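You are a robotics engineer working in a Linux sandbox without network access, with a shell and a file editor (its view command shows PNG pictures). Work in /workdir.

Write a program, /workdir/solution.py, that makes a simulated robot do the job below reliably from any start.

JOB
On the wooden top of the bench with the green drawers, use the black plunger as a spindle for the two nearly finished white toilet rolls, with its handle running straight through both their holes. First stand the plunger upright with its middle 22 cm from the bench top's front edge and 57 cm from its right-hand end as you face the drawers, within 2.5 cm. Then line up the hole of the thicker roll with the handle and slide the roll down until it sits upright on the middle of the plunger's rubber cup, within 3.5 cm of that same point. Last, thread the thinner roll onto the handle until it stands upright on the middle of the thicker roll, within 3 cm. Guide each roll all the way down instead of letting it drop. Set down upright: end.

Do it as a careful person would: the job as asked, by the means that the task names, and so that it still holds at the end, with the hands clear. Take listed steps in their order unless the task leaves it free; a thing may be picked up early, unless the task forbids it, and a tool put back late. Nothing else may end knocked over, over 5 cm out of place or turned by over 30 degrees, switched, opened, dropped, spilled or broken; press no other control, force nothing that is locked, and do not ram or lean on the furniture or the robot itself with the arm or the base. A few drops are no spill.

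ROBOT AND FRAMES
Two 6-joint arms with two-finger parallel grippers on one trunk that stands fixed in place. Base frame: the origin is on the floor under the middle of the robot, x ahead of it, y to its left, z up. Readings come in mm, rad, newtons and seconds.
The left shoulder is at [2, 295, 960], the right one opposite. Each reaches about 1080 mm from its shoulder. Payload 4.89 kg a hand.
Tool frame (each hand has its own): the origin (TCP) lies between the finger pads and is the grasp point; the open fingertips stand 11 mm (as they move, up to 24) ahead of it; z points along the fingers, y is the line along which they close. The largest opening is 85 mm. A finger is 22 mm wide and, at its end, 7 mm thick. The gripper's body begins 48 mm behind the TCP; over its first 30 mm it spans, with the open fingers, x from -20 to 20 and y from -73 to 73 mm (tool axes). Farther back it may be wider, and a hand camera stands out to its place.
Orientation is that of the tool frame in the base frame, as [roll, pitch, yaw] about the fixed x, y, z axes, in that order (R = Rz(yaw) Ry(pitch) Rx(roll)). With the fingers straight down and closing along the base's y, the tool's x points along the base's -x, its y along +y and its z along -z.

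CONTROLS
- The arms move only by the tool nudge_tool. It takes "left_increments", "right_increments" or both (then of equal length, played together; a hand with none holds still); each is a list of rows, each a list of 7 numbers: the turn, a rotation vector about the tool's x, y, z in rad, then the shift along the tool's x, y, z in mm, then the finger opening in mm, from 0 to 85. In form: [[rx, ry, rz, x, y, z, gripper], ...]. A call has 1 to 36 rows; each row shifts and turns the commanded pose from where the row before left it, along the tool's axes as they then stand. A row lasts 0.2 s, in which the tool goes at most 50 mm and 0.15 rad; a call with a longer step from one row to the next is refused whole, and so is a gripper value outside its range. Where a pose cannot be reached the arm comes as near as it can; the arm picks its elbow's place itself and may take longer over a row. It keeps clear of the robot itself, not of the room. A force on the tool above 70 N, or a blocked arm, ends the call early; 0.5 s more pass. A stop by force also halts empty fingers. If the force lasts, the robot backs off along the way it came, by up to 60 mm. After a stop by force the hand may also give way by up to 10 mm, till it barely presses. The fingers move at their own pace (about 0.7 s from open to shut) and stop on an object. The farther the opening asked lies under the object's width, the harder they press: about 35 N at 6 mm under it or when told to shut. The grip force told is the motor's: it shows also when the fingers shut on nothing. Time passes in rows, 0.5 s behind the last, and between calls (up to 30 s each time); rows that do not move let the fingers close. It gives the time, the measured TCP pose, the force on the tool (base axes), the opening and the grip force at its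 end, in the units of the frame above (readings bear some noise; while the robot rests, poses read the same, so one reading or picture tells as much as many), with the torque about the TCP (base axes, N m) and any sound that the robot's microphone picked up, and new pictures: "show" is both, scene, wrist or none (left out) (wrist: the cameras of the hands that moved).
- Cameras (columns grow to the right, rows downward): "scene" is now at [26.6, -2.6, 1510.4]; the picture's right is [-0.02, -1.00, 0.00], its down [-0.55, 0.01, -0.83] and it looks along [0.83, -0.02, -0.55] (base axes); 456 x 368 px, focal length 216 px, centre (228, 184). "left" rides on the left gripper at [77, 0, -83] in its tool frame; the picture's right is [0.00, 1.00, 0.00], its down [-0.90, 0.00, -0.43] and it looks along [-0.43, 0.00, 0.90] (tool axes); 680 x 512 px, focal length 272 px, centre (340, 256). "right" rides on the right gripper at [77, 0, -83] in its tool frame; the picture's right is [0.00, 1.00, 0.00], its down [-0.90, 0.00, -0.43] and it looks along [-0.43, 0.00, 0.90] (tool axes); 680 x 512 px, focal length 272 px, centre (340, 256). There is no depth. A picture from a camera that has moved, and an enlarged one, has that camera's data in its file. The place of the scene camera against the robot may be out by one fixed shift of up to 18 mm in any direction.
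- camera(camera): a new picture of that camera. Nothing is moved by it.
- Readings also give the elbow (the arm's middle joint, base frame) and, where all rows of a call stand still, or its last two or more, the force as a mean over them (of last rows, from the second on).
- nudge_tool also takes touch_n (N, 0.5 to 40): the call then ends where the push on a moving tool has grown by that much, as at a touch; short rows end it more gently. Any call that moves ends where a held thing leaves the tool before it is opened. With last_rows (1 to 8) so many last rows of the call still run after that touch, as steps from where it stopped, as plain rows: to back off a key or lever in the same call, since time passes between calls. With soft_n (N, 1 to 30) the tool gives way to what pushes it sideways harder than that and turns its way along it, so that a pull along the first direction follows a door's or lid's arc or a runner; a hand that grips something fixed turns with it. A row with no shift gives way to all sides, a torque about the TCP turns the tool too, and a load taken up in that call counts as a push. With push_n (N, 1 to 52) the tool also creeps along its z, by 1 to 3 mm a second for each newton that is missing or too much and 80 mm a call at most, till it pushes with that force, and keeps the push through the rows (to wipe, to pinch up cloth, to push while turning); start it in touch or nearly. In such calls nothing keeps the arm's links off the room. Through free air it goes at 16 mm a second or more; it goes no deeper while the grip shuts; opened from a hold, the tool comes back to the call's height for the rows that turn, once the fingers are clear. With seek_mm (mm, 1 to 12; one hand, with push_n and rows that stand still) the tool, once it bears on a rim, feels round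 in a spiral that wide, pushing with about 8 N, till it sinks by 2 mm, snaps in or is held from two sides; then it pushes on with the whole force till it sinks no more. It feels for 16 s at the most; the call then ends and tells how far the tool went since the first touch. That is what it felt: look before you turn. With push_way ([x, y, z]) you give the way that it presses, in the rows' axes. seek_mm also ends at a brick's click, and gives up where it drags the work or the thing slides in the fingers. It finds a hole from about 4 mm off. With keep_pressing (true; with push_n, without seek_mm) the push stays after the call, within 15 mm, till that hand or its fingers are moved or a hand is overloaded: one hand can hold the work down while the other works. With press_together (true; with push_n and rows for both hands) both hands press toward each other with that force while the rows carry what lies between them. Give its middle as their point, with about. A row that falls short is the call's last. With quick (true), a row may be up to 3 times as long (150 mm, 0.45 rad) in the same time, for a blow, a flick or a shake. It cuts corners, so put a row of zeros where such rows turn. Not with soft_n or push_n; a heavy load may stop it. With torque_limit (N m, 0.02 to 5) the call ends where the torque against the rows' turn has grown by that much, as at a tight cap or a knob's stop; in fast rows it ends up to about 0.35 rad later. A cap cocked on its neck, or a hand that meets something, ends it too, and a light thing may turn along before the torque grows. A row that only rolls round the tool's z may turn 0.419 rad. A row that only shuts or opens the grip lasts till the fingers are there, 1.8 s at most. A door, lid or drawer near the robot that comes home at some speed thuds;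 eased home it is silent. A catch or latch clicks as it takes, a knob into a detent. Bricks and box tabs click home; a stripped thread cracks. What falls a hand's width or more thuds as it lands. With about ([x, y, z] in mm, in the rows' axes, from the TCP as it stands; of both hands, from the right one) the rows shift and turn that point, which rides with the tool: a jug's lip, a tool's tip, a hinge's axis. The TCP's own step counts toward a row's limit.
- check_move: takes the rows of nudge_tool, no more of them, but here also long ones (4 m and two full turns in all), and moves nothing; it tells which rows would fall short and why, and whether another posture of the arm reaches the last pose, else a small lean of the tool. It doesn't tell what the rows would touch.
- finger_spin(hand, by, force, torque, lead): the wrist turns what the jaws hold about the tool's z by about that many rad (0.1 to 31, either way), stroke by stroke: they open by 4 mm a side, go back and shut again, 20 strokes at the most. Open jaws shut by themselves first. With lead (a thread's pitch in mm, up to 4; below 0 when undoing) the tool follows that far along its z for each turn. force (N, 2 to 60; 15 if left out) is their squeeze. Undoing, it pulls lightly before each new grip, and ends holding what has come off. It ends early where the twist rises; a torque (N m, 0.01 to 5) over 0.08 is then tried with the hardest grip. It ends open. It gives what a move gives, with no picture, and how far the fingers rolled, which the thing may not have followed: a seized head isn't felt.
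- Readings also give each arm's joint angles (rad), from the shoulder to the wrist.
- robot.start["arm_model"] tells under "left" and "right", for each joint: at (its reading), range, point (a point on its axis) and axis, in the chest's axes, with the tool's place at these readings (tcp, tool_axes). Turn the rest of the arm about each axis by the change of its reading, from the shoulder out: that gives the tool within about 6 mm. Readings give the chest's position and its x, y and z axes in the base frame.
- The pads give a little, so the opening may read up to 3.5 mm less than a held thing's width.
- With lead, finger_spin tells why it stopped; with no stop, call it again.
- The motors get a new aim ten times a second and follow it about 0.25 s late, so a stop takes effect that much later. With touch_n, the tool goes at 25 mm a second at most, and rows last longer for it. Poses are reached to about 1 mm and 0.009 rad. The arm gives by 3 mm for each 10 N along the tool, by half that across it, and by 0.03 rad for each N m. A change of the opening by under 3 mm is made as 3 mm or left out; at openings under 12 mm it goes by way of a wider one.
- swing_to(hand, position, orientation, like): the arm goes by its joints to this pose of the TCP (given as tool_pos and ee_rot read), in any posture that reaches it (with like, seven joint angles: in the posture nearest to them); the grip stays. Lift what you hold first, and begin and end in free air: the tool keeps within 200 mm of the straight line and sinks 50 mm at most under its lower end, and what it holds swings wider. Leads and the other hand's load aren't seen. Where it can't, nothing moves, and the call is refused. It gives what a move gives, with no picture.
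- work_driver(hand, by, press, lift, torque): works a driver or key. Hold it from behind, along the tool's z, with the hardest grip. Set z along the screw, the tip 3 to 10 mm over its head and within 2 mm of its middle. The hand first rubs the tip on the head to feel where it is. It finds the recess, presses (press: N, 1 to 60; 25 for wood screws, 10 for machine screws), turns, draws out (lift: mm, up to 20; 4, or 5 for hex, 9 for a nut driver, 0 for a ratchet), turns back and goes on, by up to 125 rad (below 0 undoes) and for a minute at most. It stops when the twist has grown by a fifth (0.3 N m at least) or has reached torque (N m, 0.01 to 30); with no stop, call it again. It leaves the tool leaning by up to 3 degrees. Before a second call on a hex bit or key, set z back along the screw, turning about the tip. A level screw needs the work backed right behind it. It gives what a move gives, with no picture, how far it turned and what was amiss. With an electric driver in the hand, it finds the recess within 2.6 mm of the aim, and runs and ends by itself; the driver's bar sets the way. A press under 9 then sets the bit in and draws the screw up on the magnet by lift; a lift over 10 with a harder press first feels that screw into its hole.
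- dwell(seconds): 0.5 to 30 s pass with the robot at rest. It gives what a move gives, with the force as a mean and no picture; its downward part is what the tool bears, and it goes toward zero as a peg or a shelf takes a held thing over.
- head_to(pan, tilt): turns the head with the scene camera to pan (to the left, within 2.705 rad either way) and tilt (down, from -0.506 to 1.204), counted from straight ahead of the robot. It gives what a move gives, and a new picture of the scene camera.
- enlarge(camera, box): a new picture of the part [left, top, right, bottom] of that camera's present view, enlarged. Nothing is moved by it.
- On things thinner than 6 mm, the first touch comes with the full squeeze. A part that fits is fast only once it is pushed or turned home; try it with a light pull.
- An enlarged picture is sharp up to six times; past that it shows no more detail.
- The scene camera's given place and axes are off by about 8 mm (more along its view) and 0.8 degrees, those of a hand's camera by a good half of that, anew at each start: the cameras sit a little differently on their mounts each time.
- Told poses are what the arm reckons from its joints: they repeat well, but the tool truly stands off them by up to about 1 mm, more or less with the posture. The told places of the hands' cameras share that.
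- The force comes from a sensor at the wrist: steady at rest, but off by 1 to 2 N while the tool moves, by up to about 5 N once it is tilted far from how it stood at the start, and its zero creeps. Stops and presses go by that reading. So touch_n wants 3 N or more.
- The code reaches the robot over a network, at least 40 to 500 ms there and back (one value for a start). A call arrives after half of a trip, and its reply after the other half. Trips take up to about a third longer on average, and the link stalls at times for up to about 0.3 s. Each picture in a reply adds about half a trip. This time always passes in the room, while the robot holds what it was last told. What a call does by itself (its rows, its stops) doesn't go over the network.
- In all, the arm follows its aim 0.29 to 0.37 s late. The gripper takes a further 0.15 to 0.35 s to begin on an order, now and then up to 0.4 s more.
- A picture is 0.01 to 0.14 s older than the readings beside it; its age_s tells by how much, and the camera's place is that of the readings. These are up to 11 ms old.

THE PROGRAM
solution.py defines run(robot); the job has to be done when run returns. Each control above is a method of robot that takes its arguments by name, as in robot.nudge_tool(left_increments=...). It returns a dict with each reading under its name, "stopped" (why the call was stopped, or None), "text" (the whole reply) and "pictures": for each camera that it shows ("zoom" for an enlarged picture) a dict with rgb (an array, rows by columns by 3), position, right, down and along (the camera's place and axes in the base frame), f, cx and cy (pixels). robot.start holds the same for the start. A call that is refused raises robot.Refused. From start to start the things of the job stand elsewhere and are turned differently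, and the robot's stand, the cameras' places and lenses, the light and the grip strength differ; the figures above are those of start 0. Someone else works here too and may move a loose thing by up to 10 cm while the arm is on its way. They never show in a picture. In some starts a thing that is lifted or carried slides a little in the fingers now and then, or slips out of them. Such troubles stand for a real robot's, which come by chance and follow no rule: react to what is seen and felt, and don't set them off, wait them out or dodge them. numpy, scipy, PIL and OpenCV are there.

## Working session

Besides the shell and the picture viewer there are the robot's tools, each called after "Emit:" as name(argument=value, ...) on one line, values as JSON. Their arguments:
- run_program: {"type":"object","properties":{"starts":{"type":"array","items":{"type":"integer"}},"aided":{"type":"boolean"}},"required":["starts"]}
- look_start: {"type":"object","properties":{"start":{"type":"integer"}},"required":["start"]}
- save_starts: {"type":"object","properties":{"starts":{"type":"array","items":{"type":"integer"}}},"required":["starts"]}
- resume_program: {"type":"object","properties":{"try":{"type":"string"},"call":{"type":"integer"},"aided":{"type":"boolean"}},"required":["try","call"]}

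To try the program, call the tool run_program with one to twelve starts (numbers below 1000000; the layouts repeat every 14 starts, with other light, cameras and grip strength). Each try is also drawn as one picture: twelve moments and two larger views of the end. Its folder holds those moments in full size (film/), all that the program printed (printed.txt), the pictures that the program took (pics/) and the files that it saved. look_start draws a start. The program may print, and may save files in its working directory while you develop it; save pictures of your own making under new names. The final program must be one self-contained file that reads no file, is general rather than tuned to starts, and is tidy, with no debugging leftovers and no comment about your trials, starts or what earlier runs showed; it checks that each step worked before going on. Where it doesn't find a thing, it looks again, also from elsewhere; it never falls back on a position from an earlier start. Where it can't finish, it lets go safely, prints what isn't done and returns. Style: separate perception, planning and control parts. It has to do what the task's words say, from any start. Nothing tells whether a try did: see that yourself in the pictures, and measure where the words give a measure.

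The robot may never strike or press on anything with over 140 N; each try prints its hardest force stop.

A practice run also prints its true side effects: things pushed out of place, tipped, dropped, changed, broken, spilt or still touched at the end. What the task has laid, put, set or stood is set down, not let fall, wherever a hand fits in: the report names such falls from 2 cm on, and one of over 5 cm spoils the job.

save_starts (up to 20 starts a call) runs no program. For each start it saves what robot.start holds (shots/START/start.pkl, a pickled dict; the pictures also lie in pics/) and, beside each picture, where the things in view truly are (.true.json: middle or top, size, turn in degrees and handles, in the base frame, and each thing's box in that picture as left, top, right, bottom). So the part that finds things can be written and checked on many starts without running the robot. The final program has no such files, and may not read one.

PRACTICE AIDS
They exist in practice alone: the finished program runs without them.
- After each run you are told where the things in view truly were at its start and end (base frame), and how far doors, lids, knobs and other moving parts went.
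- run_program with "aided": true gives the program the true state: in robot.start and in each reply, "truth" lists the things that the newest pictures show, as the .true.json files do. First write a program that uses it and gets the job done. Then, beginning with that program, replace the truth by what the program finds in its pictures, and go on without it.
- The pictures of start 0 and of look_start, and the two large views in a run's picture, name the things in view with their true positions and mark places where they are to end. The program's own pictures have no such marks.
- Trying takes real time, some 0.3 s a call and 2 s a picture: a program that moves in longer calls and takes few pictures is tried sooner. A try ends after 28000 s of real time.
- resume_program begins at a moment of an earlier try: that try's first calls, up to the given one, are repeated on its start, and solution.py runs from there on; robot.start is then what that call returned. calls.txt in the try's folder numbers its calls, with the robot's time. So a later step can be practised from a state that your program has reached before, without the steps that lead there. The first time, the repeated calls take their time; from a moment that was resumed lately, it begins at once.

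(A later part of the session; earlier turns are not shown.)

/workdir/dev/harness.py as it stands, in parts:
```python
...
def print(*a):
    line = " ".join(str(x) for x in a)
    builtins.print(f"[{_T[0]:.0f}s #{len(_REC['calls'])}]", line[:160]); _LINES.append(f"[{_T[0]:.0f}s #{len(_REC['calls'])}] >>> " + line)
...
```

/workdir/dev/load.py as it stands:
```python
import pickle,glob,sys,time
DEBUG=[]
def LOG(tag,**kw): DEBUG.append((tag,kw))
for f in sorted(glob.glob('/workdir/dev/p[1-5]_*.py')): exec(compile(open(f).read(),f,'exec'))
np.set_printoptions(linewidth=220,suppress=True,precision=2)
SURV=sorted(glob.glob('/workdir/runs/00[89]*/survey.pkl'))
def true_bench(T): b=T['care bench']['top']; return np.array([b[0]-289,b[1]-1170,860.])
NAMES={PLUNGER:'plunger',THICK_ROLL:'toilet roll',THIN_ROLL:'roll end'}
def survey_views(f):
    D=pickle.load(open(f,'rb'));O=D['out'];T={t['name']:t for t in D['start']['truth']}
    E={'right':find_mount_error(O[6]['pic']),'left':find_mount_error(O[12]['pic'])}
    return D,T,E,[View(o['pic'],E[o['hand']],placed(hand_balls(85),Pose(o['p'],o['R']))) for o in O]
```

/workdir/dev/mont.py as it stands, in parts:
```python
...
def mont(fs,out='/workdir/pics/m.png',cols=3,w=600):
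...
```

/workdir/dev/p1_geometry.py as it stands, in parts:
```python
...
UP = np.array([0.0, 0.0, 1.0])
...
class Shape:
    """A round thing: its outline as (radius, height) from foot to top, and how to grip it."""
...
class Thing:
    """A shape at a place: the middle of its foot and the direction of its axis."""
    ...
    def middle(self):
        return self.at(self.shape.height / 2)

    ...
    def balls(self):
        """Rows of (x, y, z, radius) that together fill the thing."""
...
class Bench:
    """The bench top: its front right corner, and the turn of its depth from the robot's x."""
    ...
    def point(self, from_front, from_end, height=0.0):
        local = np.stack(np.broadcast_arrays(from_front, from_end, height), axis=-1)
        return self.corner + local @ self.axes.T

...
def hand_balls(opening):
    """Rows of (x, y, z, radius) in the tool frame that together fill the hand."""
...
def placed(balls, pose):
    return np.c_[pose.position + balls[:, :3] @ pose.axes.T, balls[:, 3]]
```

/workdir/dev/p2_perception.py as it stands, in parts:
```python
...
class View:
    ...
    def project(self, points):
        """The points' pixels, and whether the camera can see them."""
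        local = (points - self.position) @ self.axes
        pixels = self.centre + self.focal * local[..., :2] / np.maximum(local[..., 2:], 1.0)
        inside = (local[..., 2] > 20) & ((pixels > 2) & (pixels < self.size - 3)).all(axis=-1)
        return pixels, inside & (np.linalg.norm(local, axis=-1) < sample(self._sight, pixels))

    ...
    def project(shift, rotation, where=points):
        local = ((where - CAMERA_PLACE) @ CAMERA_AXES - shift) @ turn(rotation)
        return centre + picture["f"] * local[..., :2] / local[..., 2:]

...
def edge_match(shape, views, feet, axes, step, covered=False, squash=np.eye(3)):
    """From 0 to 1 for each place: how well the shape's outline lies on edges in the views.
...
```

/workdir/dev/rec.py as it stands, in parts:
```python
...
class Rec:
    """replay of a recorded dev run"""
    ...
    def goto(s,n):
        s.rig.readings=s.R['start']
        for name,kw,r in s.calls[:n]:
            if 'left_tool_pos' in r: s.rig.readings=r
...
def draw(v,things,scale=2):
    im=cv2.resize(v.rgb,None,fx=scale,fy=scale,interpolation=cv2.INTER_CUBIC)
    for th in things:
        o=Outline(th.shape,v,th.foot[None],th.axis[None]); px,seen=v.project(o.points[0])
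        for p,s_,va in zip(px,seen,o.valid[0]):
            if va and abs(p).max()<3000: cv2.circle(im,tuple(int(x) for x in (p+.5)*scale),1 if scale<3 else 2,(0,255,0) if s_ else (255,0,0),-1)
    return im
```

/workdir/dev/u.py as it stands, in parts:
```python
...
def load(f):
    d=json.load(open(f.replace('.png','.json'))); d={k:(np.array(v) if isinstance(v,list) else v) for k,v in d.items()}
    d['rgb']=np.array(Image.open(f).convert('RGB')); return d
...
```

Emit:
run_program(starts=[1,2,3,4,5,8], aided=true)

```text
start 1: the program ran to its end; ended at 604 s after 265 calls; force stops 0; side effects: roll end tipped; picture: runs/011_start1/film.png
truly, at the start (base frame, mm): plunger middle [718.0, 189.0, 1075.0], turned 84.0 degrees; care bench top [869.0, 600.0, 860.0], turned -90.0 degrees; toilet roll middle [625.0, -212.0, 909.0], turned -32.0 degrees; roll end middle [662.0, -45.0, 910.0], turned -42.0 degrees
truly, at the end (base frame, mm): plunger middle [803.0, 1.0, 1075.0], turned 84.0 degrees; care bench top [869.0, 600.0, 860.0], turned -90.0 degrees; toilet roll middle [802.0, 3.0, 1025.0], turned -17.0 degrees; roll end middle [725.0, -270.0, 881.0], turned -91.0 degrees; battery middle [760.0, 440.0, 885.0], turned 180.0 degrees; battery middle [760.0, 390.0, 885.0], turned 180.0 degrees; battery middle [760.0, 490.0, 885.0], turned 180.0 degrees; battery middle [760.0, 540.0, 885.0], turned 180.0 degrees
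truly, parts that move: sanitiser box start button slides from 0 (shut) to 3 (open) mm: -0 at the start, -0 to -0 on the way, -0 at the end; face steamer switch slides from 0 (shut) to 16 (open) mm: 0 at the start, 0 to 0 on the way, 0 at the end; sanitiser box lid turns from 0 (shut) to 105 (open) degrees: -0 at the start, -0 to -0 on the way, -0 at the end; water alarm cover turns from 0 (shut) to 110 (open) degrees: -0 at the start, -0 to -0 on the way, -0 at the end; water alarm test button slides from 0 (shut) to 3 (open) mm: -0 at the start, -0 to -0 on the way, -0 at the end; battery tester test button slides from 0 (shut) to 3 (open) mm: -0 at the start, -0 to -0 on the way, -0 at the end; curling wand switch slides from 0 (shut) to 26 (open) mm: 0 at the start, 0 to 0 on the way, 0 at the end; gifts drawer slides from 0 (shut) to 350 (open) mm: 0 at the start, 0 to 0 on the way, 0 at the end
[39s #18] Standing the plunger on its spot.
[118s #53] Threading the thicker roll.
[221s #113] Threading the thinner roll.
[249s #128] Setback: the thinner roll has slipped out of the fingers.
[315s #156] Moving the thinner roll to a free spot.
[315s #156] Setback: no hand fits round the thinner roll.
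[386s #183] Moving the thinner roll to a free spot.
[386s #183] Setback: no hand fits round the thinner roll.
[460s #211] Moving the thinner roll to a free spot.
[460s #211] Setback: no hand fits round the thinner roll.
[532s #238] Moving the thinner roll to a free spot.
[532s #238] Setback: no hand fits round the thinner roll.
[604s #265] Not in place: thinner roll

start 2: the program ran to its end; ended at 300 s after 150 calls; force stops 0; side effects: none; picture: runs/011_start2/film.png
truly, at the start (base frame, mm): plunger middle [730.0, 190.0, 1075.0], turned 180.0 degrees; care bench top [869.0, 600.0, 860.0], turned -90.0 degrees; toilet roll middle [649.0, -306.0, 909.0], turned -63.0 degrees; roll end middle [683.0, -39.0, 910.0], turned -68.0 degrees; battery middle [760.0, 390.0, 885.0], turned 180.0 degrees
truly, at the end (base frame, mm): plunger middle [800.0, -3.0, 1075.0], turned 174.0 degrees; care bench top [869.0, 600.0, 860.0], turned -90.0 degrees; toilet roll middle [799.0, -4.0, 1025.0], turned -49.0 degrees; roll end middle [801.0, -4.0, 1124.0], turned -68.0 degrees
truly, parts that move: sanitiser box start button slides from 0 (shut) to 3 (open) mm: -0 at the start, -0 to -0 on the way, -0 at the end; face steamer switch slides from 0 (shut) to 16 (open) mm: 0 at the start, 0 to 0 on the way, 0 at the end; sanitiser box lid turns from 0 (shut) to 105 (open) degrees: -0 at the start, -0 to -0 on the way, -0 at the end; water alarm cover turns from 0 (shut) to 110 (open) degrees: -0 at the start, -0 to -0 on the way, -0 at the end; water alarm test button slides from 0 (shut) to 3 (open) mm: -0 at the start, -0 to -0 on the way, -0 at the end; battery tester test button slides from 0 (shut) to 3 (open) mm: -0 at the start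, -0 to -0 on the way, -0 at the end; battery tester cover turns from 0 (shut) to 110 (open) degrees: -0 at the start, -0 to -0 on the way, -0 at the end; curling wand switch slides from 0 (shut) to 26 (open) mm: 0 at the start, 0 to 0 on the way, 0 at the end
[40s #19] Standing the plunger on its spot.
[119s #57] Threading the thicker roll.
[214s #107] Threading the thinner roll.
[300s #150] Done: the plunger stands 2 mm from its spot, with both rolls on it.

start 3: the program ran to its end; ended at 284 s after 143 calls; force stops 0; side effects: none; picture: runs/011_start3/film.png
truly, at the start (base frame, mm): plunger middle [718.0, 286.0, 1075.0], turned -2.0 degrees; care bench top [869.0, 600.0, 860.0], turned -90.0 degrees; toilet roll middle [691.0, -190.0, 909.0], turned -107.0 degrees; roll end middle [668.0, -68.0, 910.0], turned -131.0 degrees
truly, at the end (base frame, mm): plunger middle [798.0, -1.0, 1075.0], turned -16.0 degrees; care bench top [869.0, 600.0, 860.0], turned -90.0 degrees; toilet roll middle [799.0, 0.0, 1025.0], turned -106.0 degrees; roll end middle [799.0, -1.0, 1124.0], turned -131.0 degrees
truly, parts that move: sanitiser box start button slides from 0 (shut) to 3 (open) mm: -0 at the start, -0 to -0 on the way, -0 at the end; face steamer switch slides from 0 (shut) to 16 (open) mm: 0 at the start, 0 to 0 on the way, 0 at the end; sanitiser box lid turns from 0 (shut) to 105 (open) degrees: -0 at the start, -0 to -0 on the way, -0 at the end; water alarm cover turns from 0 (shut) to 110 (open) degrees: -0 at the start, -0 to -0 on the way, -0 at the end; water alarm test button slides from 0 (shut) to 3 (open) mm: -0 at the start, -0 to -0 on the way, -0 at the end; curling wand switch slides from 0 (shut) to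 26 (open) mm: 0 at the start, 0 to 0 on the way, 0 at the end; battery tester test button slides from 0 (shut) to 3 (open) mm: -0 at the start, -0 to -0 on the way, -0 at the end; battery tester cover turns from 0 (shut) to 110 (open) degrees: -0 at the start, -0 to -0 on the way, -0 at the end
[36s #18] Standing the plunger on its spot.
[112s #53] Threading the thicker roll.
[204s #100] Threading the thinner roll.
[284s #143] Done: the plunger stands 2 mm from its spot, with both rolls on it.

start 4: the program ran to its end; ended at 313 s after 163 calls; force stops 0; side effects: none; picture: runs/011_start4/film.png
truly, at the start (base frame, mm): plunger middle [796.0, 177.0, 1075.0], turned 21.0 degrees; care bench top [919.0, 600.0, 860.0], turned -90.0 degrees; toilet roll middle [746.0, -252.0, 909.0], turned -46.0 degrees; roll end middle [730.0, -50.0, 910.0], turned 180.0 degrees
truly, at the end (base frame, mm): plunger middle [843.0, -2.0, 1075.0], turned 21.0 degrees; care bench top [919.0, 600.0, 860.0], turned -90.0 degrees; toilet roll middle [840.0, -2.0, 1025.0], turned -29.0 degrees; roll end middle [843.0, -2.0, 1124.0], turned -180.0 degrees
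truly, parts that move: sanitiser box start button slides from 0 (shut) to 3 (open) mm: -0 at the start, -0 to -0 on the way, -0 at the end; curling wand switch slides from 0 (shut) to 26 (open) mm: 0 at the start, 0 to 0 on the way, 0 at the end; face steamer switch slides from 0 (shut) to 16 (open) mm: 0 at the start, 0 to 0 on the way, 0 at the end; sanitiser box lid turns from 0 (shut) to 105 (open) degrees: -0 at the start, -0 to -0 on the way, -0 at the end; water alarm cover turns from 0 (shut) to 110 (open) degrees: -0 at the start, -0 to -0 on the way, -0 at the end; water alarm test button slides from 0 (shut) to 3 (open) mm: -0 at the start, -0 to -0 on the way, -0 at the end; battery tester test button slides from 0 (shut) to 3 (open) mm: -0 at the start, -0 to -0 on the way, -0 at the end; battery tester cover turns from 0 (shut) to 110 (open) degrees: -0 at the start, -0 to -0 on the way, -0 at the end
[32s #16] Standing the plunger on its spot.
[98s #49] Threading the thicker roll.
[112s #56] Setback: the thicker roll is no longer where it was.
[149s #73] Threading the thicker roll.
[236s #122] Threading the thinner roll.
[313s #163] Done: the plunger stands 1 mm from its spot, with both rolls on it.

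start 5: the program ran to its end; ended at 344 s after 160 calls; force stops 0; side effects: none; picture: runs/011_start5/film.png
truly, at the start (base frame, mm): plunger middle [718.0, 287.0, 1075.0], turned -91.0 degrees; care bench top [869.0, 650.0, 860.0], turned -90.0 degrees; toilet roll middle [852.0, -282.0, 909.0], turned 93.0 degrees; roll end middle [680.0, 0.0, 910.0], turned 180.0 degrees
truly, at the end (base frame, mm): plunger middle [801.0, 49.0, 1075.0], turned -105.0 degrees; care bench top [869.0, 650.0, 860.0], turned -90.0 degrees; toilet roll middle [852.0, -282.0, 909.0], turned 93.0 degrees; roll end middle [680.0, 0.0, 910.0], turned 180.0 degrees
truly, parts that move: sanitiser box start button slides from 0 (shut) to 3 (open) mm: -0 at the start, -0 to -0 on the way, -0 at the end; curling wand switch slides from 0 (shut) to 26 (open) mm: 0 at the start, 0 to 0 on the way, 0 at the end; face steamer switch slides from 0 (shut) to 16 (open) mm: 0 at the start, 0 to 0 on the way, 0 at the end; sanitiser box lid turns from 0 (shut) to 105 (open) degrees: -0 at the start, -0 to -0 on the way, -0 at the end; water alarm cover turns from 0 (shut) to 110 (open) degrees: -0 at the start, -0 to -0 on the way, -0 at the end; water alarm test button slides from 0 (shut) to 3 (open) mm: -0 at the start, -0 to -0 on the way, -0 at the end; battery tester test button slides from 0 (shut) to 3 (open) mm: -0 at the start, -0 to -0 on the way, -0 at the end; battery tester cover turns from 0 (shut) to 110 (open) degrees: -0 at the start, -0 to -0 on the way, -0 at the end
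[35s #17] Standing the plunger on its spot.
[108s #52] Moving the thicker roll to a free spot.
[108s #52] Setback: no hand fits round the thicker roll.
[147s #70] Moving the thicker roll to a free spot.
[147s #70] Setback: no hand fits round the thicker roll.
[186s #88] Moving the thicker roll to a free spot.
[186s #88] Setback: no hand fits round the thicker roll.
[226s #106] Moving the thicker roll to a free spot.
[226s #106] Setback: no hand fits round the thicker roll.
[266s #124] Moving the thicker roll to a free spot.
[266s #124] Setback: no hand fits round the thicker roll.
[305s #142] Moving the thicker roll to a free spot.
[305s #142] Setback: no hand fits round the thicker roll.
[344s #160] Not in place: thicker roll, thinner roll

start 8: the program ran to its end; ended at 364 s after 163 calls; force stops 0; side effects: none; picture: runs/011_start8/film.png
truly, at the start (base frame, mm): plunger middle [780.0, 190.0, 1075.0], turned 180.0 degrees; care bench top [919.0, 600.0, 860.0], turned -90.0 degrees; toilet roll middle [856.0, -283.0, 909.0], turned -68.0 degrees; roll end middle [746.0, -63.0, 910.0], turned -91.0 degrees
truly, at the end (base frame, mm): plunger middle [846.0, -4.0, 1075.0], turned 165.0 degrees; care bench top [919.0, 600.0, 860.0], turned -90.0 degrees; toilet roll middle [856.0, -283.0, 909.0], turned -68.0 degrees; roll end middle [746.0, -63.0, 910.0], turned -91.0 degrees
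truly, parts that move: sanitiser box start button slides from 0 (shut) to 3 (open) mm: -0 at the start, -0 to -0 on the way, -0 at the end; face steamer switch slides from 0 (shut) to 16 (open) mm: 0 at the start, 0 to 0 on the way, 0 at the end; sanitiser box lid turns from 0 (shut) to 105 (open) degrees: -0 at the start, -0 to -0 on the way, -0 at the end; water alarm cover turns from 0 (shut) to 110 (open) degrees: -0 at the start, -0 to -0 on the way, -0 at the end; water alarm test button slides from 0 (shut) to 3 (open) mm: -0 at the start, -0 to -0 on the way, -0 at the end; curling wand switch slides from 0 (shut) to 26 (open) mm: 0 at the start, 0 to 0 on the way, 0 at the end; battery tester test button slides from 0 (shut) to 3 (open) mm: -0 at the start, -0 to -0 on the way, -0 at the end; gifts drawer slides from 0 (shut) to 350 (open) mm: 0 at the start, 0 to 0 on the way, 0 at the end
[32s #16] Standing the plunger on its spot.
[95s #49] Threading the thicker roll.
[105s #51] Setback: the right arm didn't arrive: it fell short.
[140s #68] Threading the thicker roll.
[150s #70] Setback: the right arm didn't arrive: it fell short.
[185s #87] Threading the thicker roll.
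[195s #89] Setback: the right arm didn't arrive: it fell short.
[230s #106] Threading the thicker roll.
[240s #108] Setback: the right arm didn't arrive: it fell short.
[275s #125] Threading the thicker roll.
[285s #127] Setback: the right arm didn't arrive: it fell short.
[320s #144] Threading the thicker roll.
[329s #146] Setback: the right arm didn't arrive: it fell short.
[364s #163] Not in place: thicker roll, thinner roll
```

```bash
cd /workdir; grep -n -A5 -m1 'Threading the thicker' runs/011_start8/log.txt | cut -c1-170; grep -B9 -A22 -m1 'slipped' runs/011_start1/log.txt | cut -c1-190; python3 - <<'E'
import pickle
R=pickle.load(open('/workdir/runs/011_start8/rec.pkl','rb'))
print({k:v for k,v in R['calls'][50][2].items() if k.startswith('right') or k=='stopped'})
print(R['calls'][50][1]['right_increments'][:3],len(R['calls'][50][1]['right_increments']))
for s in (1,2,3,4,5,8): print(s,pickle.load(open(f'/workdir/runs/011_start{s}/rec.pkl','rb'))['bench'])
E
```

```text
55:[95s #49] >>> Threading the thicker roll.
56-[102s #50]     left rows 13 -> [ 763.  145. 1326.] gap 85.2 0.1N f [-1.3, -0.6, -1.3]  
57-[105s #51]     right rows 14 -> [ 802. -202. 1076.] gap 85.2 0.1N f [0.5, 0.8, -1.2]  
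58-[105s #51] >>> Setback: the right arm didn't arrive: it fell short.
59-[106s #52]     left rows 1 -> [ 763.  145. 1326.] gap 85.2 0.1N f [-1.4, -0.2, -1.3]  
60-[107s #53]     right rows 1 -> [ 802. -202. 1076.] gap 85.2 0.0N f [0.6, 0.9, -1.1]  
[237s #120] confirm thinner roll [660.4 -44.3 910. ] lean 0.0 ERR [-1.6  0.7  0. ] tilt 0 {'match': 0.7, 'colour': 0.5}
[239s #121]     right rows 4 -> [639. -50. 971.] gap 85.3 0.0N f [1.8, -0.3, -0.6]  
[239s #122] confirm thinner roll [660.4 -44.3 910. ] lean 0.0 ERR [-1.6  0.7  0. ] tilt 0 {'match': 0.58, 'colour': 0.52}
[241s #123]     right rows 4 -> [660. -45. 932.] gap 85.3 0.1N f [1.5, -0.2, -0.7]  
[241s #124] confirm thinner roll [661.2 -44.7 910. ] lean 0.0 ERR [-0.8  0.3  0. ] tilt 0 {'match': 0.62, 'colour': 0.41}
[244s #125]     right rows 1 -> [660. -45. 933.] gap 36.8 11.5N f [1.6, -0.7, 2.2]  
[246s #126]     right rows 5 -> [660. -45. 987.] gap 36.8 12.2N f [2.2, -0.2, -1.1]  
[246s #127] confirm plunger [ 801.5    1.7 1075. ] lean 0.0 ERR [-1.5  0.7  0. ] tilt 0 {'match': 0.54, 'colour': 0.17}
[249s #128]     right rows 25 -> [ 661.  -44. 1115.] gap 32.1 0.0N f [2.1, -0.2, -1.2]  stopped in row 10 (right hand): the held thing left the tool; the comm
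[249s #128] >>> Setback: the thinner roll has slipped out of the fingers.
[250s #129]     left rows 1 -> [ 745.  161. 1355.] gap 85.3 0.1N f [0.6, 1.2, 1.6]  
[252s #130]     right rows 1 -> [ 660.  -44. 1115.] gap 85.3 0.1N f [1.7, 0.0, -1.2]  
[253s #131]     left rows 4 -> [ 746.  161. 1390.] gap 85.3 0.1N f [0.1, 0.6, 1.3]  
[258s #132]     right rows 18 -> [ 660.  -44. 1390.] gap 85.3 0.1N f [1.9, 0.0, -1.1]  
[263s #134]     right rows 12 -> [ 555. -168. 1310.] gap 85.3 0.1N f [-0.2, -0.3, 0.5]  
[267s #136]     right rows 11 -> [ 554. -468. 1310.] gap 85.3 0.1N f [-0.2, 0.1, 0.4]  
[271s #138]     left rows 17 -> [ 530.  133. 1311.] gap 85.3 0.0N f [0.0, 0.2, -0.8]  
[275s #140]     left rows 12 -> [ 555.  432. 1310.] gap 85.3 0.1N f [0.4, 0.8, -0.1]  
[275s #141] search  {'shape': 'plunger', 'lying': False, 'finds': [((0.7), (0.63)), ((0.36), (0.33)), ((0.29), (0.27)), ((0.24), (0.22))]}
[275s #141] seat thicker roll [ 801.7    2.7 1024.6] lean 0.0 ERR [-0.3 -0.3 -0.4] tilt 0 {'match': 0.65, 'white': 0.91}
[275s #141] seat thinner roll [ 792.4   -5.8 1130.7] lean 0.0 ERR [ 67.4 264.2 249.7] tilt 90 {'match': 0.34, 'white': 0.0}
[275s #141] search  {'shape': 'thinner roll', 'lying': False, 'finds': [((0.15), (0.39)), ((0.15), (0.43)), ((0.19), (0.38)), ((0.16), (0.31))]}
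[280s #142]     right rows 15 -> [ 519.  -88. 1198.] gap 85.3 0.0N f [-0.1, 0.0, -0.1]  
[284s #144]     right rows 14 -> [ 510. -468. 1251.] gap 85.3 0.0N f [0.8, 0.2, -0.8]  
[286s #145]     right rows 5 -> [ 510. -468. 1160.] gap 85.3 0.1N f [1.0, 0.2, -0.9]  
[290s #147]     left rows 13 -> [ 509.  113. 1199.] gap 85.3 0.1N f [-0.2, 0.7, 0.4]  
[294s #149]     left rows 13 -> [ 512.  432. 1290.] gap 85.3 0.0N f [-0.3, 0.1, 1.7]  
[296s #150]     left rows 5 -> [ 511.  432. 1200.] gap 85.3 0.0N f [0.0, 0.8, 1.7]  
[296s #151] search  {'shape': 'plunger', 'lying': False, 'finds': [((0.71), (0.71)), ((0.34), (0.38)), ((0.27), (0.3)), ((0.26), (0.45))]}
[296s #151] seat thicker roll [ 801.2    2.2 1025.3] lean 0.0 ERR [-0.8 -0.8  0.3] tilt 0 {'match': 0.62, 'white': 0.95}
[296s #151] seat thinner roll [ 796.1   -8.4 1124.8] lean 0.0 ERR [ 71.1 261.6 243.8] tilt 90 {'match': 0.34, 'white': 0.0}
[296s #151] search  {'shape': 'thinner roll', 'lying': False, 'finds': [((0.14), (0.38)), ((0.15), (0.37)), ((0.16), (0.3)), ((0.19), (0.37))]}
{'stopped': None, 'right_tool_pos': [802.1, -202.0, 1075.6], 'right_ee_rot': [-3.133, 1.005, 2.124], 'right_ft_force': [0.5, 0.8, -1.2], 'right_wrist_torque': [-0.17, -0.07, -0.09], 'right_finger_gap': 85.2, 'right_grasp_force': 0.1, 'right_joint angles': [0.374, 0.67, 0.0, 1.196, 2.126, 2.555, 1.255], 'right_elbow': [302.9, -317.0, 1293.1], 'right hand out of reach, approached as far as the arm can': "row 13 (row 13: the arm would meet the robot's body; short by 6.0 mm and 0.017 rad)", "right joints allow a turn about the tool's z of": [1.745, 0.0]}
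[[0.011973835485427806, -0.002923460567586829, 0.009450930993811581, -0.652780247324065, 2.529246048167168, 4.948597688426946, 85.0], [0.03522563066099143, -0.00860048080091894, 0.027803539224810804, -1.8067382988350051, 7.632173705975767, 14.47340458673697, 85.0], [0.056430240222495945, -0.013777672351577484, 0.044540306817817045, -2.3444447119397536, 13.108733613033626, 22.762122702866904, 85.0]] 14
1 (array([ 578.97554296, -568.48727166,  860.        ]), np.float64(-0.0014000000000000037))
2 (array([ 576.12054372, -570.57177388,  860.        ]), np.float64(-0.006000000000000009))
3 (array([ 575.45746771, -570.53294799,  860.        ]), np.float64(-0.005200000000000005))
4 (array([ 624.08991464, -572.83801094,  860.        ]), np.float64(0.001999999999999999))
5 (array([ 579.10328395, -519.76691563,  860.        ]), np.float64(0.0007999999999999986))
8 (array([ 624.59108357, -572.59760065,  860.        ]), np.float64(0.0003999999999999993))
```

View /workdir/runs/011_start1/film.png

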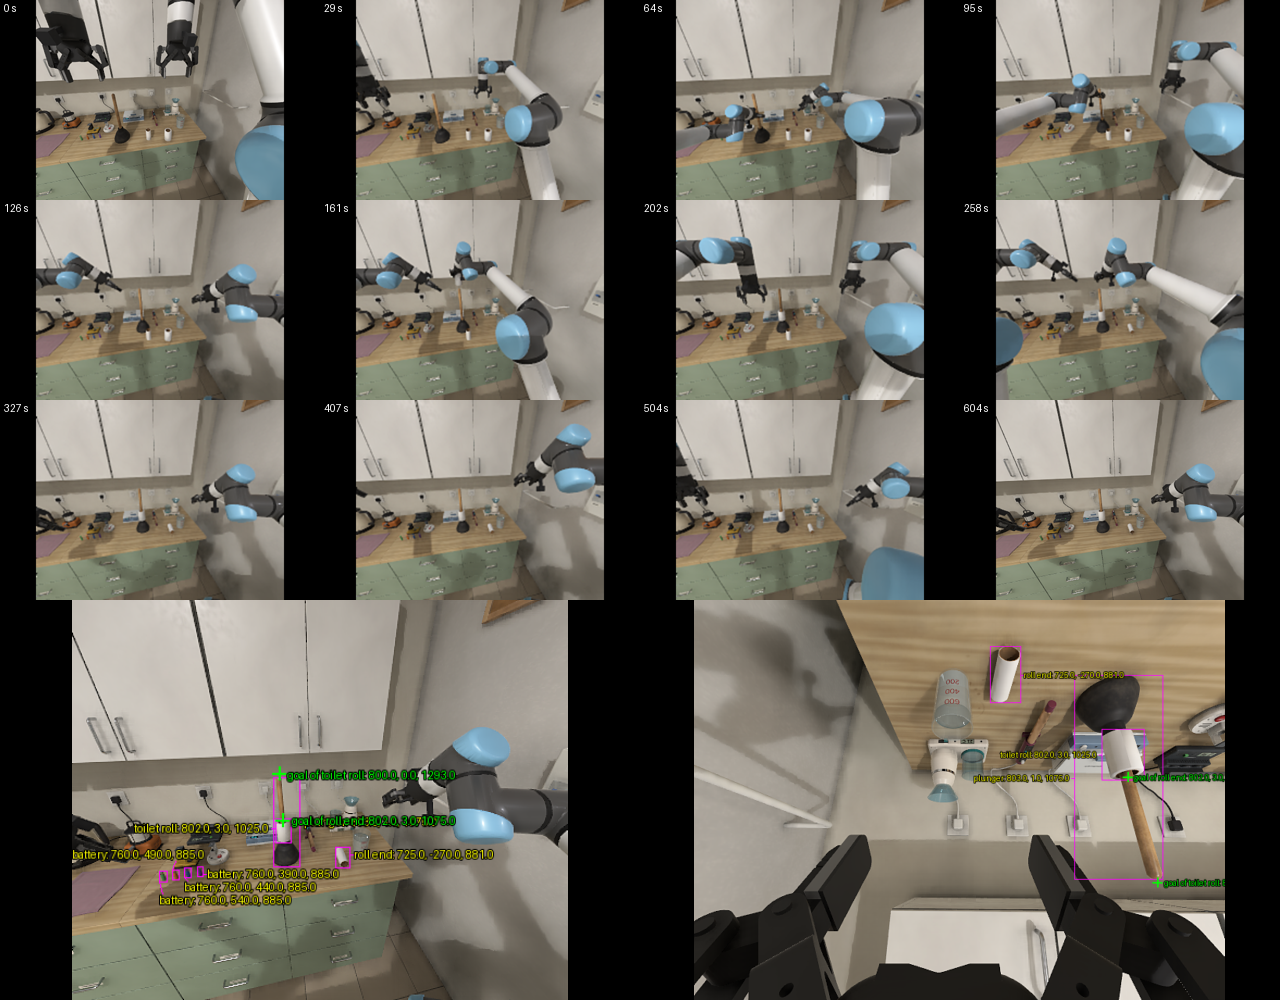

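```bash
cd /workdir/dev; cat > t8.py <<'E'
from rec import *
r=Rec('011_start8'); r.goto(51); L=r.rig.arms['right'].limb
hb=placed(hand_balls(85),L.pose); ab=L.model.balls(L.joints)
D=cdist(hb[:,:3],ab[:,:3])-hb[:,3:]-ab[:,3]
print(len(ab)); print(np.round(D[hand_balls(85)[:,2]>-125].min(0))); print(np.round(D[-1]))
# jug profile
best=[]
for f in SURV[:5]:
    D_,T,E,V=survey_views(f); b=Bench(true_bench(T),0.); vs=[V[i] for i in(0,1,2,3,4,5)]
    from scipy.optimize import minimize
    def cost(x,step):
        sh=Shape('j',((x[0],0),(x[1],x[2])),x[1]-1.5,0); return -edge_match(sh,vs,b.point(x[3],x[4])[None],UP[None],step)[0]
    res=min((minimize(lambda x:cost(x,2.),[a,c,h,180,190],method='Nelder-Mead',options=dict(initial_simplex=np.r_[[[a,c,h,180,190]],np.array([a,c,h,180,190])+2*np.eye(5)])) for a in(34,38,42) for c in(44,48) for h in(120,130,140)),key=lambda q:q.fun)
    print(res.x,res.fun)
x=res.x
ims=[]
for i in(0,1,2,3,4,5):
    V[i].rgb=D_['out'][i]['pic']['rgb']; th=Thing(Shape('j',((x[0],0),(x[1],x[2])),x[1]-1.5,0),b.point(x[3],x[4]),UP)
    c=V[i].project(th.middle[None])[0][0].astype(int)*4; im=draw(V[i],[th],4); ims.append(im[max(0,c[1]-330):c[1]+330,max(0,c[0]-440):c[0]+440])
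mont.mont(ims,cols=3,w=640)
E
python3 t8.py
```

```text
36
[662. 631. 601. 572. 545. 520. 497. 476. 458. 443. 430. 428. 416. 406. 401. 418. 375. 332. 289. 246. 204. 162. 121.  79.  38.  36.  40.  46.  61.  84. 100.  75.  58.  51.  76.  51.]
[675. 645. 616. 589. 564. 541. 519. 500. 484. 470. 459. 457. 453. 452. 454. 471. 428. 386. 343. 301. 259. 218. 178. 138. 101. 110.  97.  92.  95. 107. 119. 101.  92.  93. 115.  93.]
[ 35.2   44.46 130.09 180.31 189.85] -0.31442836727479195
[ 35.13  44.83 130.1  181.06 190.06] -0.3181713062996336
[ 35.54  44.67 130.21 179.17 189.15] -0.3266406441139952
[ 34.95  45.02 131.53 180.76 187.86] -0.30751167614157415
[ 34.53  44.93 131.8  181.66 187.95] -0.31269115584683704
```

View /workdir/pics/m.png

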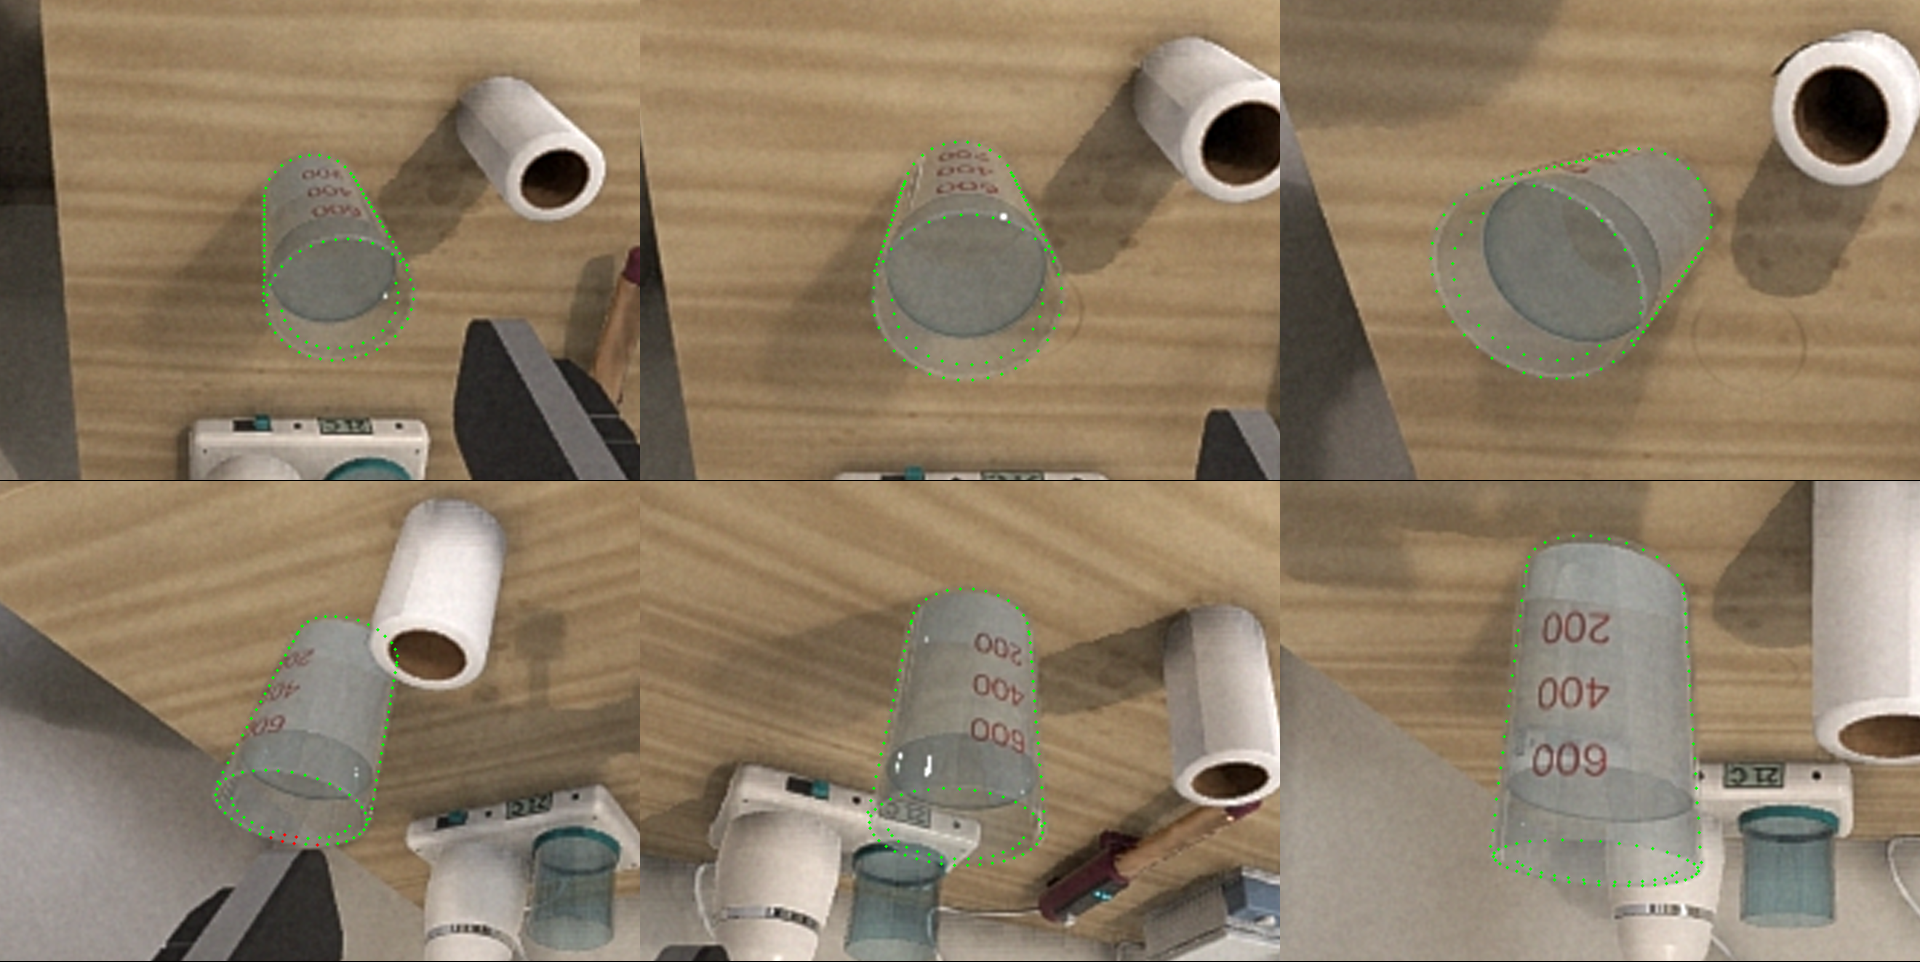

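```bash
cd /workdir/dev; wc -l *.py; cat p1_geometry.py
```

```text
    48 ba.py
    51 base0.py
    28 chk.py
    18 col.py
    17 e1.py
    45 e2.py
    19 e3.py
    51 e4.py
    25 e5.py
    55 gm.py
    51 harness.py
    12 load.py
    13 mont.py
   209 p1_geometry.py
   456 p2_perception.py
   304 p3_planning.py
   122 p4_control.py
   363 p5_job.py
    31 prof.py
    36 rec.py
     6 show.py
    10 t1.py
    17 t2.py
    16 t3.py
    26 t4.py
    20 t5.py
     9 t6.py
     6 t7.py
    20 t8.py
    16 u.py
  2100 total
"""Stand the plunger on its spot and thread the thick roll, then the thin one, onto its handle.

The file has five parts: geometry, perception, planning, control and the job itself.
Lengths are in mm and angles in rad unless degrees are named; places are in the base frame.
"""
import contextlib
import itertools
import math
from dataclasses import dataclass, replace

import cv2
import numpy as np
from scipy import ndimage
from scipy.optimize import least_squares
from scipy.spatial.distance import cdist
from scipy.spatial.transform import Rotation

# ======================================================================================
# Geometry: the job's measures, the things and the hand
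# ======================================================================================

UP = np.array([0.0, 0.0, 1.0])

GOAL_FROM_FRONT = 220.0
GOAL_FROM_END = 570.0
BENCH_HEIGHT = 860.0
BENCH_DEPTH = 560.0


def unit(vector):
    return vector / np.linalg.norm(vector, axis=-1, keepdims=True)


def turn(rotation_vector):
    return Rotation.from_rotvec(rotation_vector).as_matrix()


def turn_between(axes, other_axes):
    """The rotation vector, in the first axes, that leads to the other axes."""
    return Rotation.from_matrix(axes.T @ other_axes).as_rotvec()


def bearing(degrees):
    return np.array([math.cos(math.radians(degrees)), math.sin(math.radians(degrees)), 0.0])


def level_distance(point, other):
    return math.hypot(point[0] - other[0], point[1] - other[1])


def tool_axes(forward, dip, up=UP):
    """Tool axes with the fingers `dip` degrees under `forward`, and the camera under them."""
    along = forward * math.cos(math.radians(dip)) - up * math.sin(math.radians(dip))
    across = np.cross(up, forward)
    return np.column_stack([np.cross(across, along), across, along])


@dataclass(frozen=True, eq=False)
class Pose:
    """A place and axes of a tool."""
    position: np.ndarray
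    axes: np.ndarray

    def shifted(self, shift):
        return Pose(self.position + shift, self.axes)

    def backed(self, distance):
        return self.shifted(-distance * self.axes[:, 2])

    def towards(self, other, share):
        return Pose(self.position + share * (other.position - self.position),
                    self.axes @ turn(share * turn_between(self.axes, other.axes)))

    def steps_to(self, other, length, angle):
        return max(1, math.ceil(np.linalg.norm(other.position - self.position) / length),
                   math.ceil(np.linalg.norm(turn_between(self.axes, other.axes)) / angle))


@dataclass(frozen=True)
class Shape:
    """A round thing: its outline as (radius, height) from foot to top, and how to grip it."""
    name: str
    profile: tuple
    bore: float
    grip_opening: float

    @property
    def height(self):
        return self.profile[-1][1]

    @property
    def radius(self):
        return self.profile[0][0]

    def radius_at(self, height):
        radii, heights = zip(*self.profile)
        return np.interp(height, heights, radii)


CUP_HEIGHT = 116.0
PLUNGER = Shape("plunger",
                ((67, 0), (66, 13), (60.5, 30), (52, 50), (41.5, 70), (33.5, 80), (23, 90),
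                 (21.7, CUP_HEIGHT), (11.2, CUP_HEIGHT + 0.1), (11.2, 418), (7, 427), (0.5, 430)),
                bore=0.0, grip_opening=8.0)
THICK_ROLL = Shape("thicker roll", ((30, 0), (30, 98)), bore=20.5, grip_opening=46.0)
THIN_ROLL = Shape("thinner roll", ((21.5, 0), (21.5, 100)), bore=20.0, grip_opening=32.0)
SEAT_HEIGHT = {THICK_ROLL: CUP_HEIGHT, THIN_ROLL: CUP_HEIGHT + THICK_ROLL.height}


@dataclass(frozen=True, eq=False)
class Thing:
    """A shape at a place: the middle of its foot and the direction of its axis."""
    shape: Shape
    foot: np.ndarray
    axis: np.ndarray

    def at(self, height):
        return self.foot + height * self.axis

    @property
    def middle(self):
        return self.at(self.shape.height / 2)

    @property
    def lean(self):
        """Degrees from upright."""
        return math.degrees(math.acos(min(1.0, abs(self.axis[2]))))

    def relative_to(self, pose):
        return Thing(self.shape, (self.foot - pose.position) @ pose.axes, self.axis @ pose.axes)

    def held_by(self, pose):
        """The thing in the frame of a hand that grips it, with its foot on the camera's side."""
        load = self.relative_to(pose)
        return load if load.axis[0] < 0.1 else Thing(self.shape, load.at(self.shape.height), -load.axis)

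    def carried_by(self, pose):
        return Thing(self.shape, pose.position + pose.axes @ self.foot, pose.axes @ self.axis)

    def balls(self):
        """Rows of (x, y, z, radius) that together fill the thing."""
        heights = np.linspace(8, self.shape.height - 8, int(self.shape.height / 14) + 1)
        balls = []
        for height, radius in zip(heights, self.shape.radius_at(heights)):
            ball = min(radius, 14.0)
            count = 1 if ball == radius else int(radius / 3.5)
            angles = np.linspace(0, 2 * math.pi, count, endpoint=False)
            ring = np.outer(np.cos(angles), self._across) + np.outer(
                np.sin(angles), np.cross(self.axis, self._across))
            centres = self.at(np.clip(height, ball, self.shape.height - ball))
            balls.append(np.c_[centres + (radius - ball) * ring, np.full(count, ball)])
        return np.vstack(balls)

    def distance(self, points):
        """How far the points lie outside the thing."""
        offsets = points - self.foot
        along = offsets @ self.axis
        out = np.linalg.norm(offsets - along[..., None] * self.axis, axis=-1)
        heights = np.linspace(0, self.shape.height, int(self.shape.height / 6))
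        beside = out[..., None] - self.shape.radius_at(heights)
        return np.hypot(np.maximum(beside, 0), along[..., None] - heights).min(axis=-1)

    @property
    def _across(self):
        return unit(np.cross(self.axis, np.eye(3)[np.argmin(np.abs(self.axis))]))


def is_on_handle(roll, plunger):
    return level_distance(roll.middle, plunger.foot) < 20 and roll.foot[2] > plunger.foot[2] + 60


@dataclass(frozen=True, eq=False)
class Bench:
    """The bench top: its front right corner, and the turn of its depth from the robot's x."""
    corner: np.ndarray
    yaw: float

    @property
    def axes(self):
        return turn(self.yaw * UP)

    def point(self, from_front, from_end, height=0.0):
        local = np.stack(np.broadcast_arrays(from_front, from_end, height), axis=-1)
        return self.corner + local @ self.axes.T

    def local(self, points):
        return (points - self.corner) @ self.axes

    @property
    def goal(self):
        return self.point(GOAL_FROM_FRONT, GOAL_FROM_END)


def hand_balls(opening):
    """Rows of (x, y, z, radius) in the tool frame that together fill the hand."""
    half = opening / 2
    ahead = 13 * (1 - (opening / 85) ** 2)
    side = [(x, half + 4.5, z + ahead, 7.5) for x in (-5, 5) for z in (4, -7, -18)]
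    side += [(0, half + 13, -25 + ahead, 12), (0, half + 21, -39 + ahead, 14),
             (0, 40 + half / 2, -57, 15), (0, 47, -76, 16), (0, half + 2, -38 + ahead, 16),
             (0, 12 + half / 3, -56, 18), (0, 22, -78, 24), (-39, 12, -100, 21)]
    middle = [(0, 0, -69, 23), (0, 0, -105, 40), (0, 0, -135, 41), (0, 0, -170, 43),
              (0, 0, -205, 45), (52, 0, -110, 14), (83, 0, -102, 24)]
    side = np.array(side, float)
    return np.vstack([side, side * (1, -1, 1, 1), middle])


def placed(balls, pose):
    return np.c_[pose.position + balls[:, :3] @ pose.axes.T, balls[:, 3]]
```

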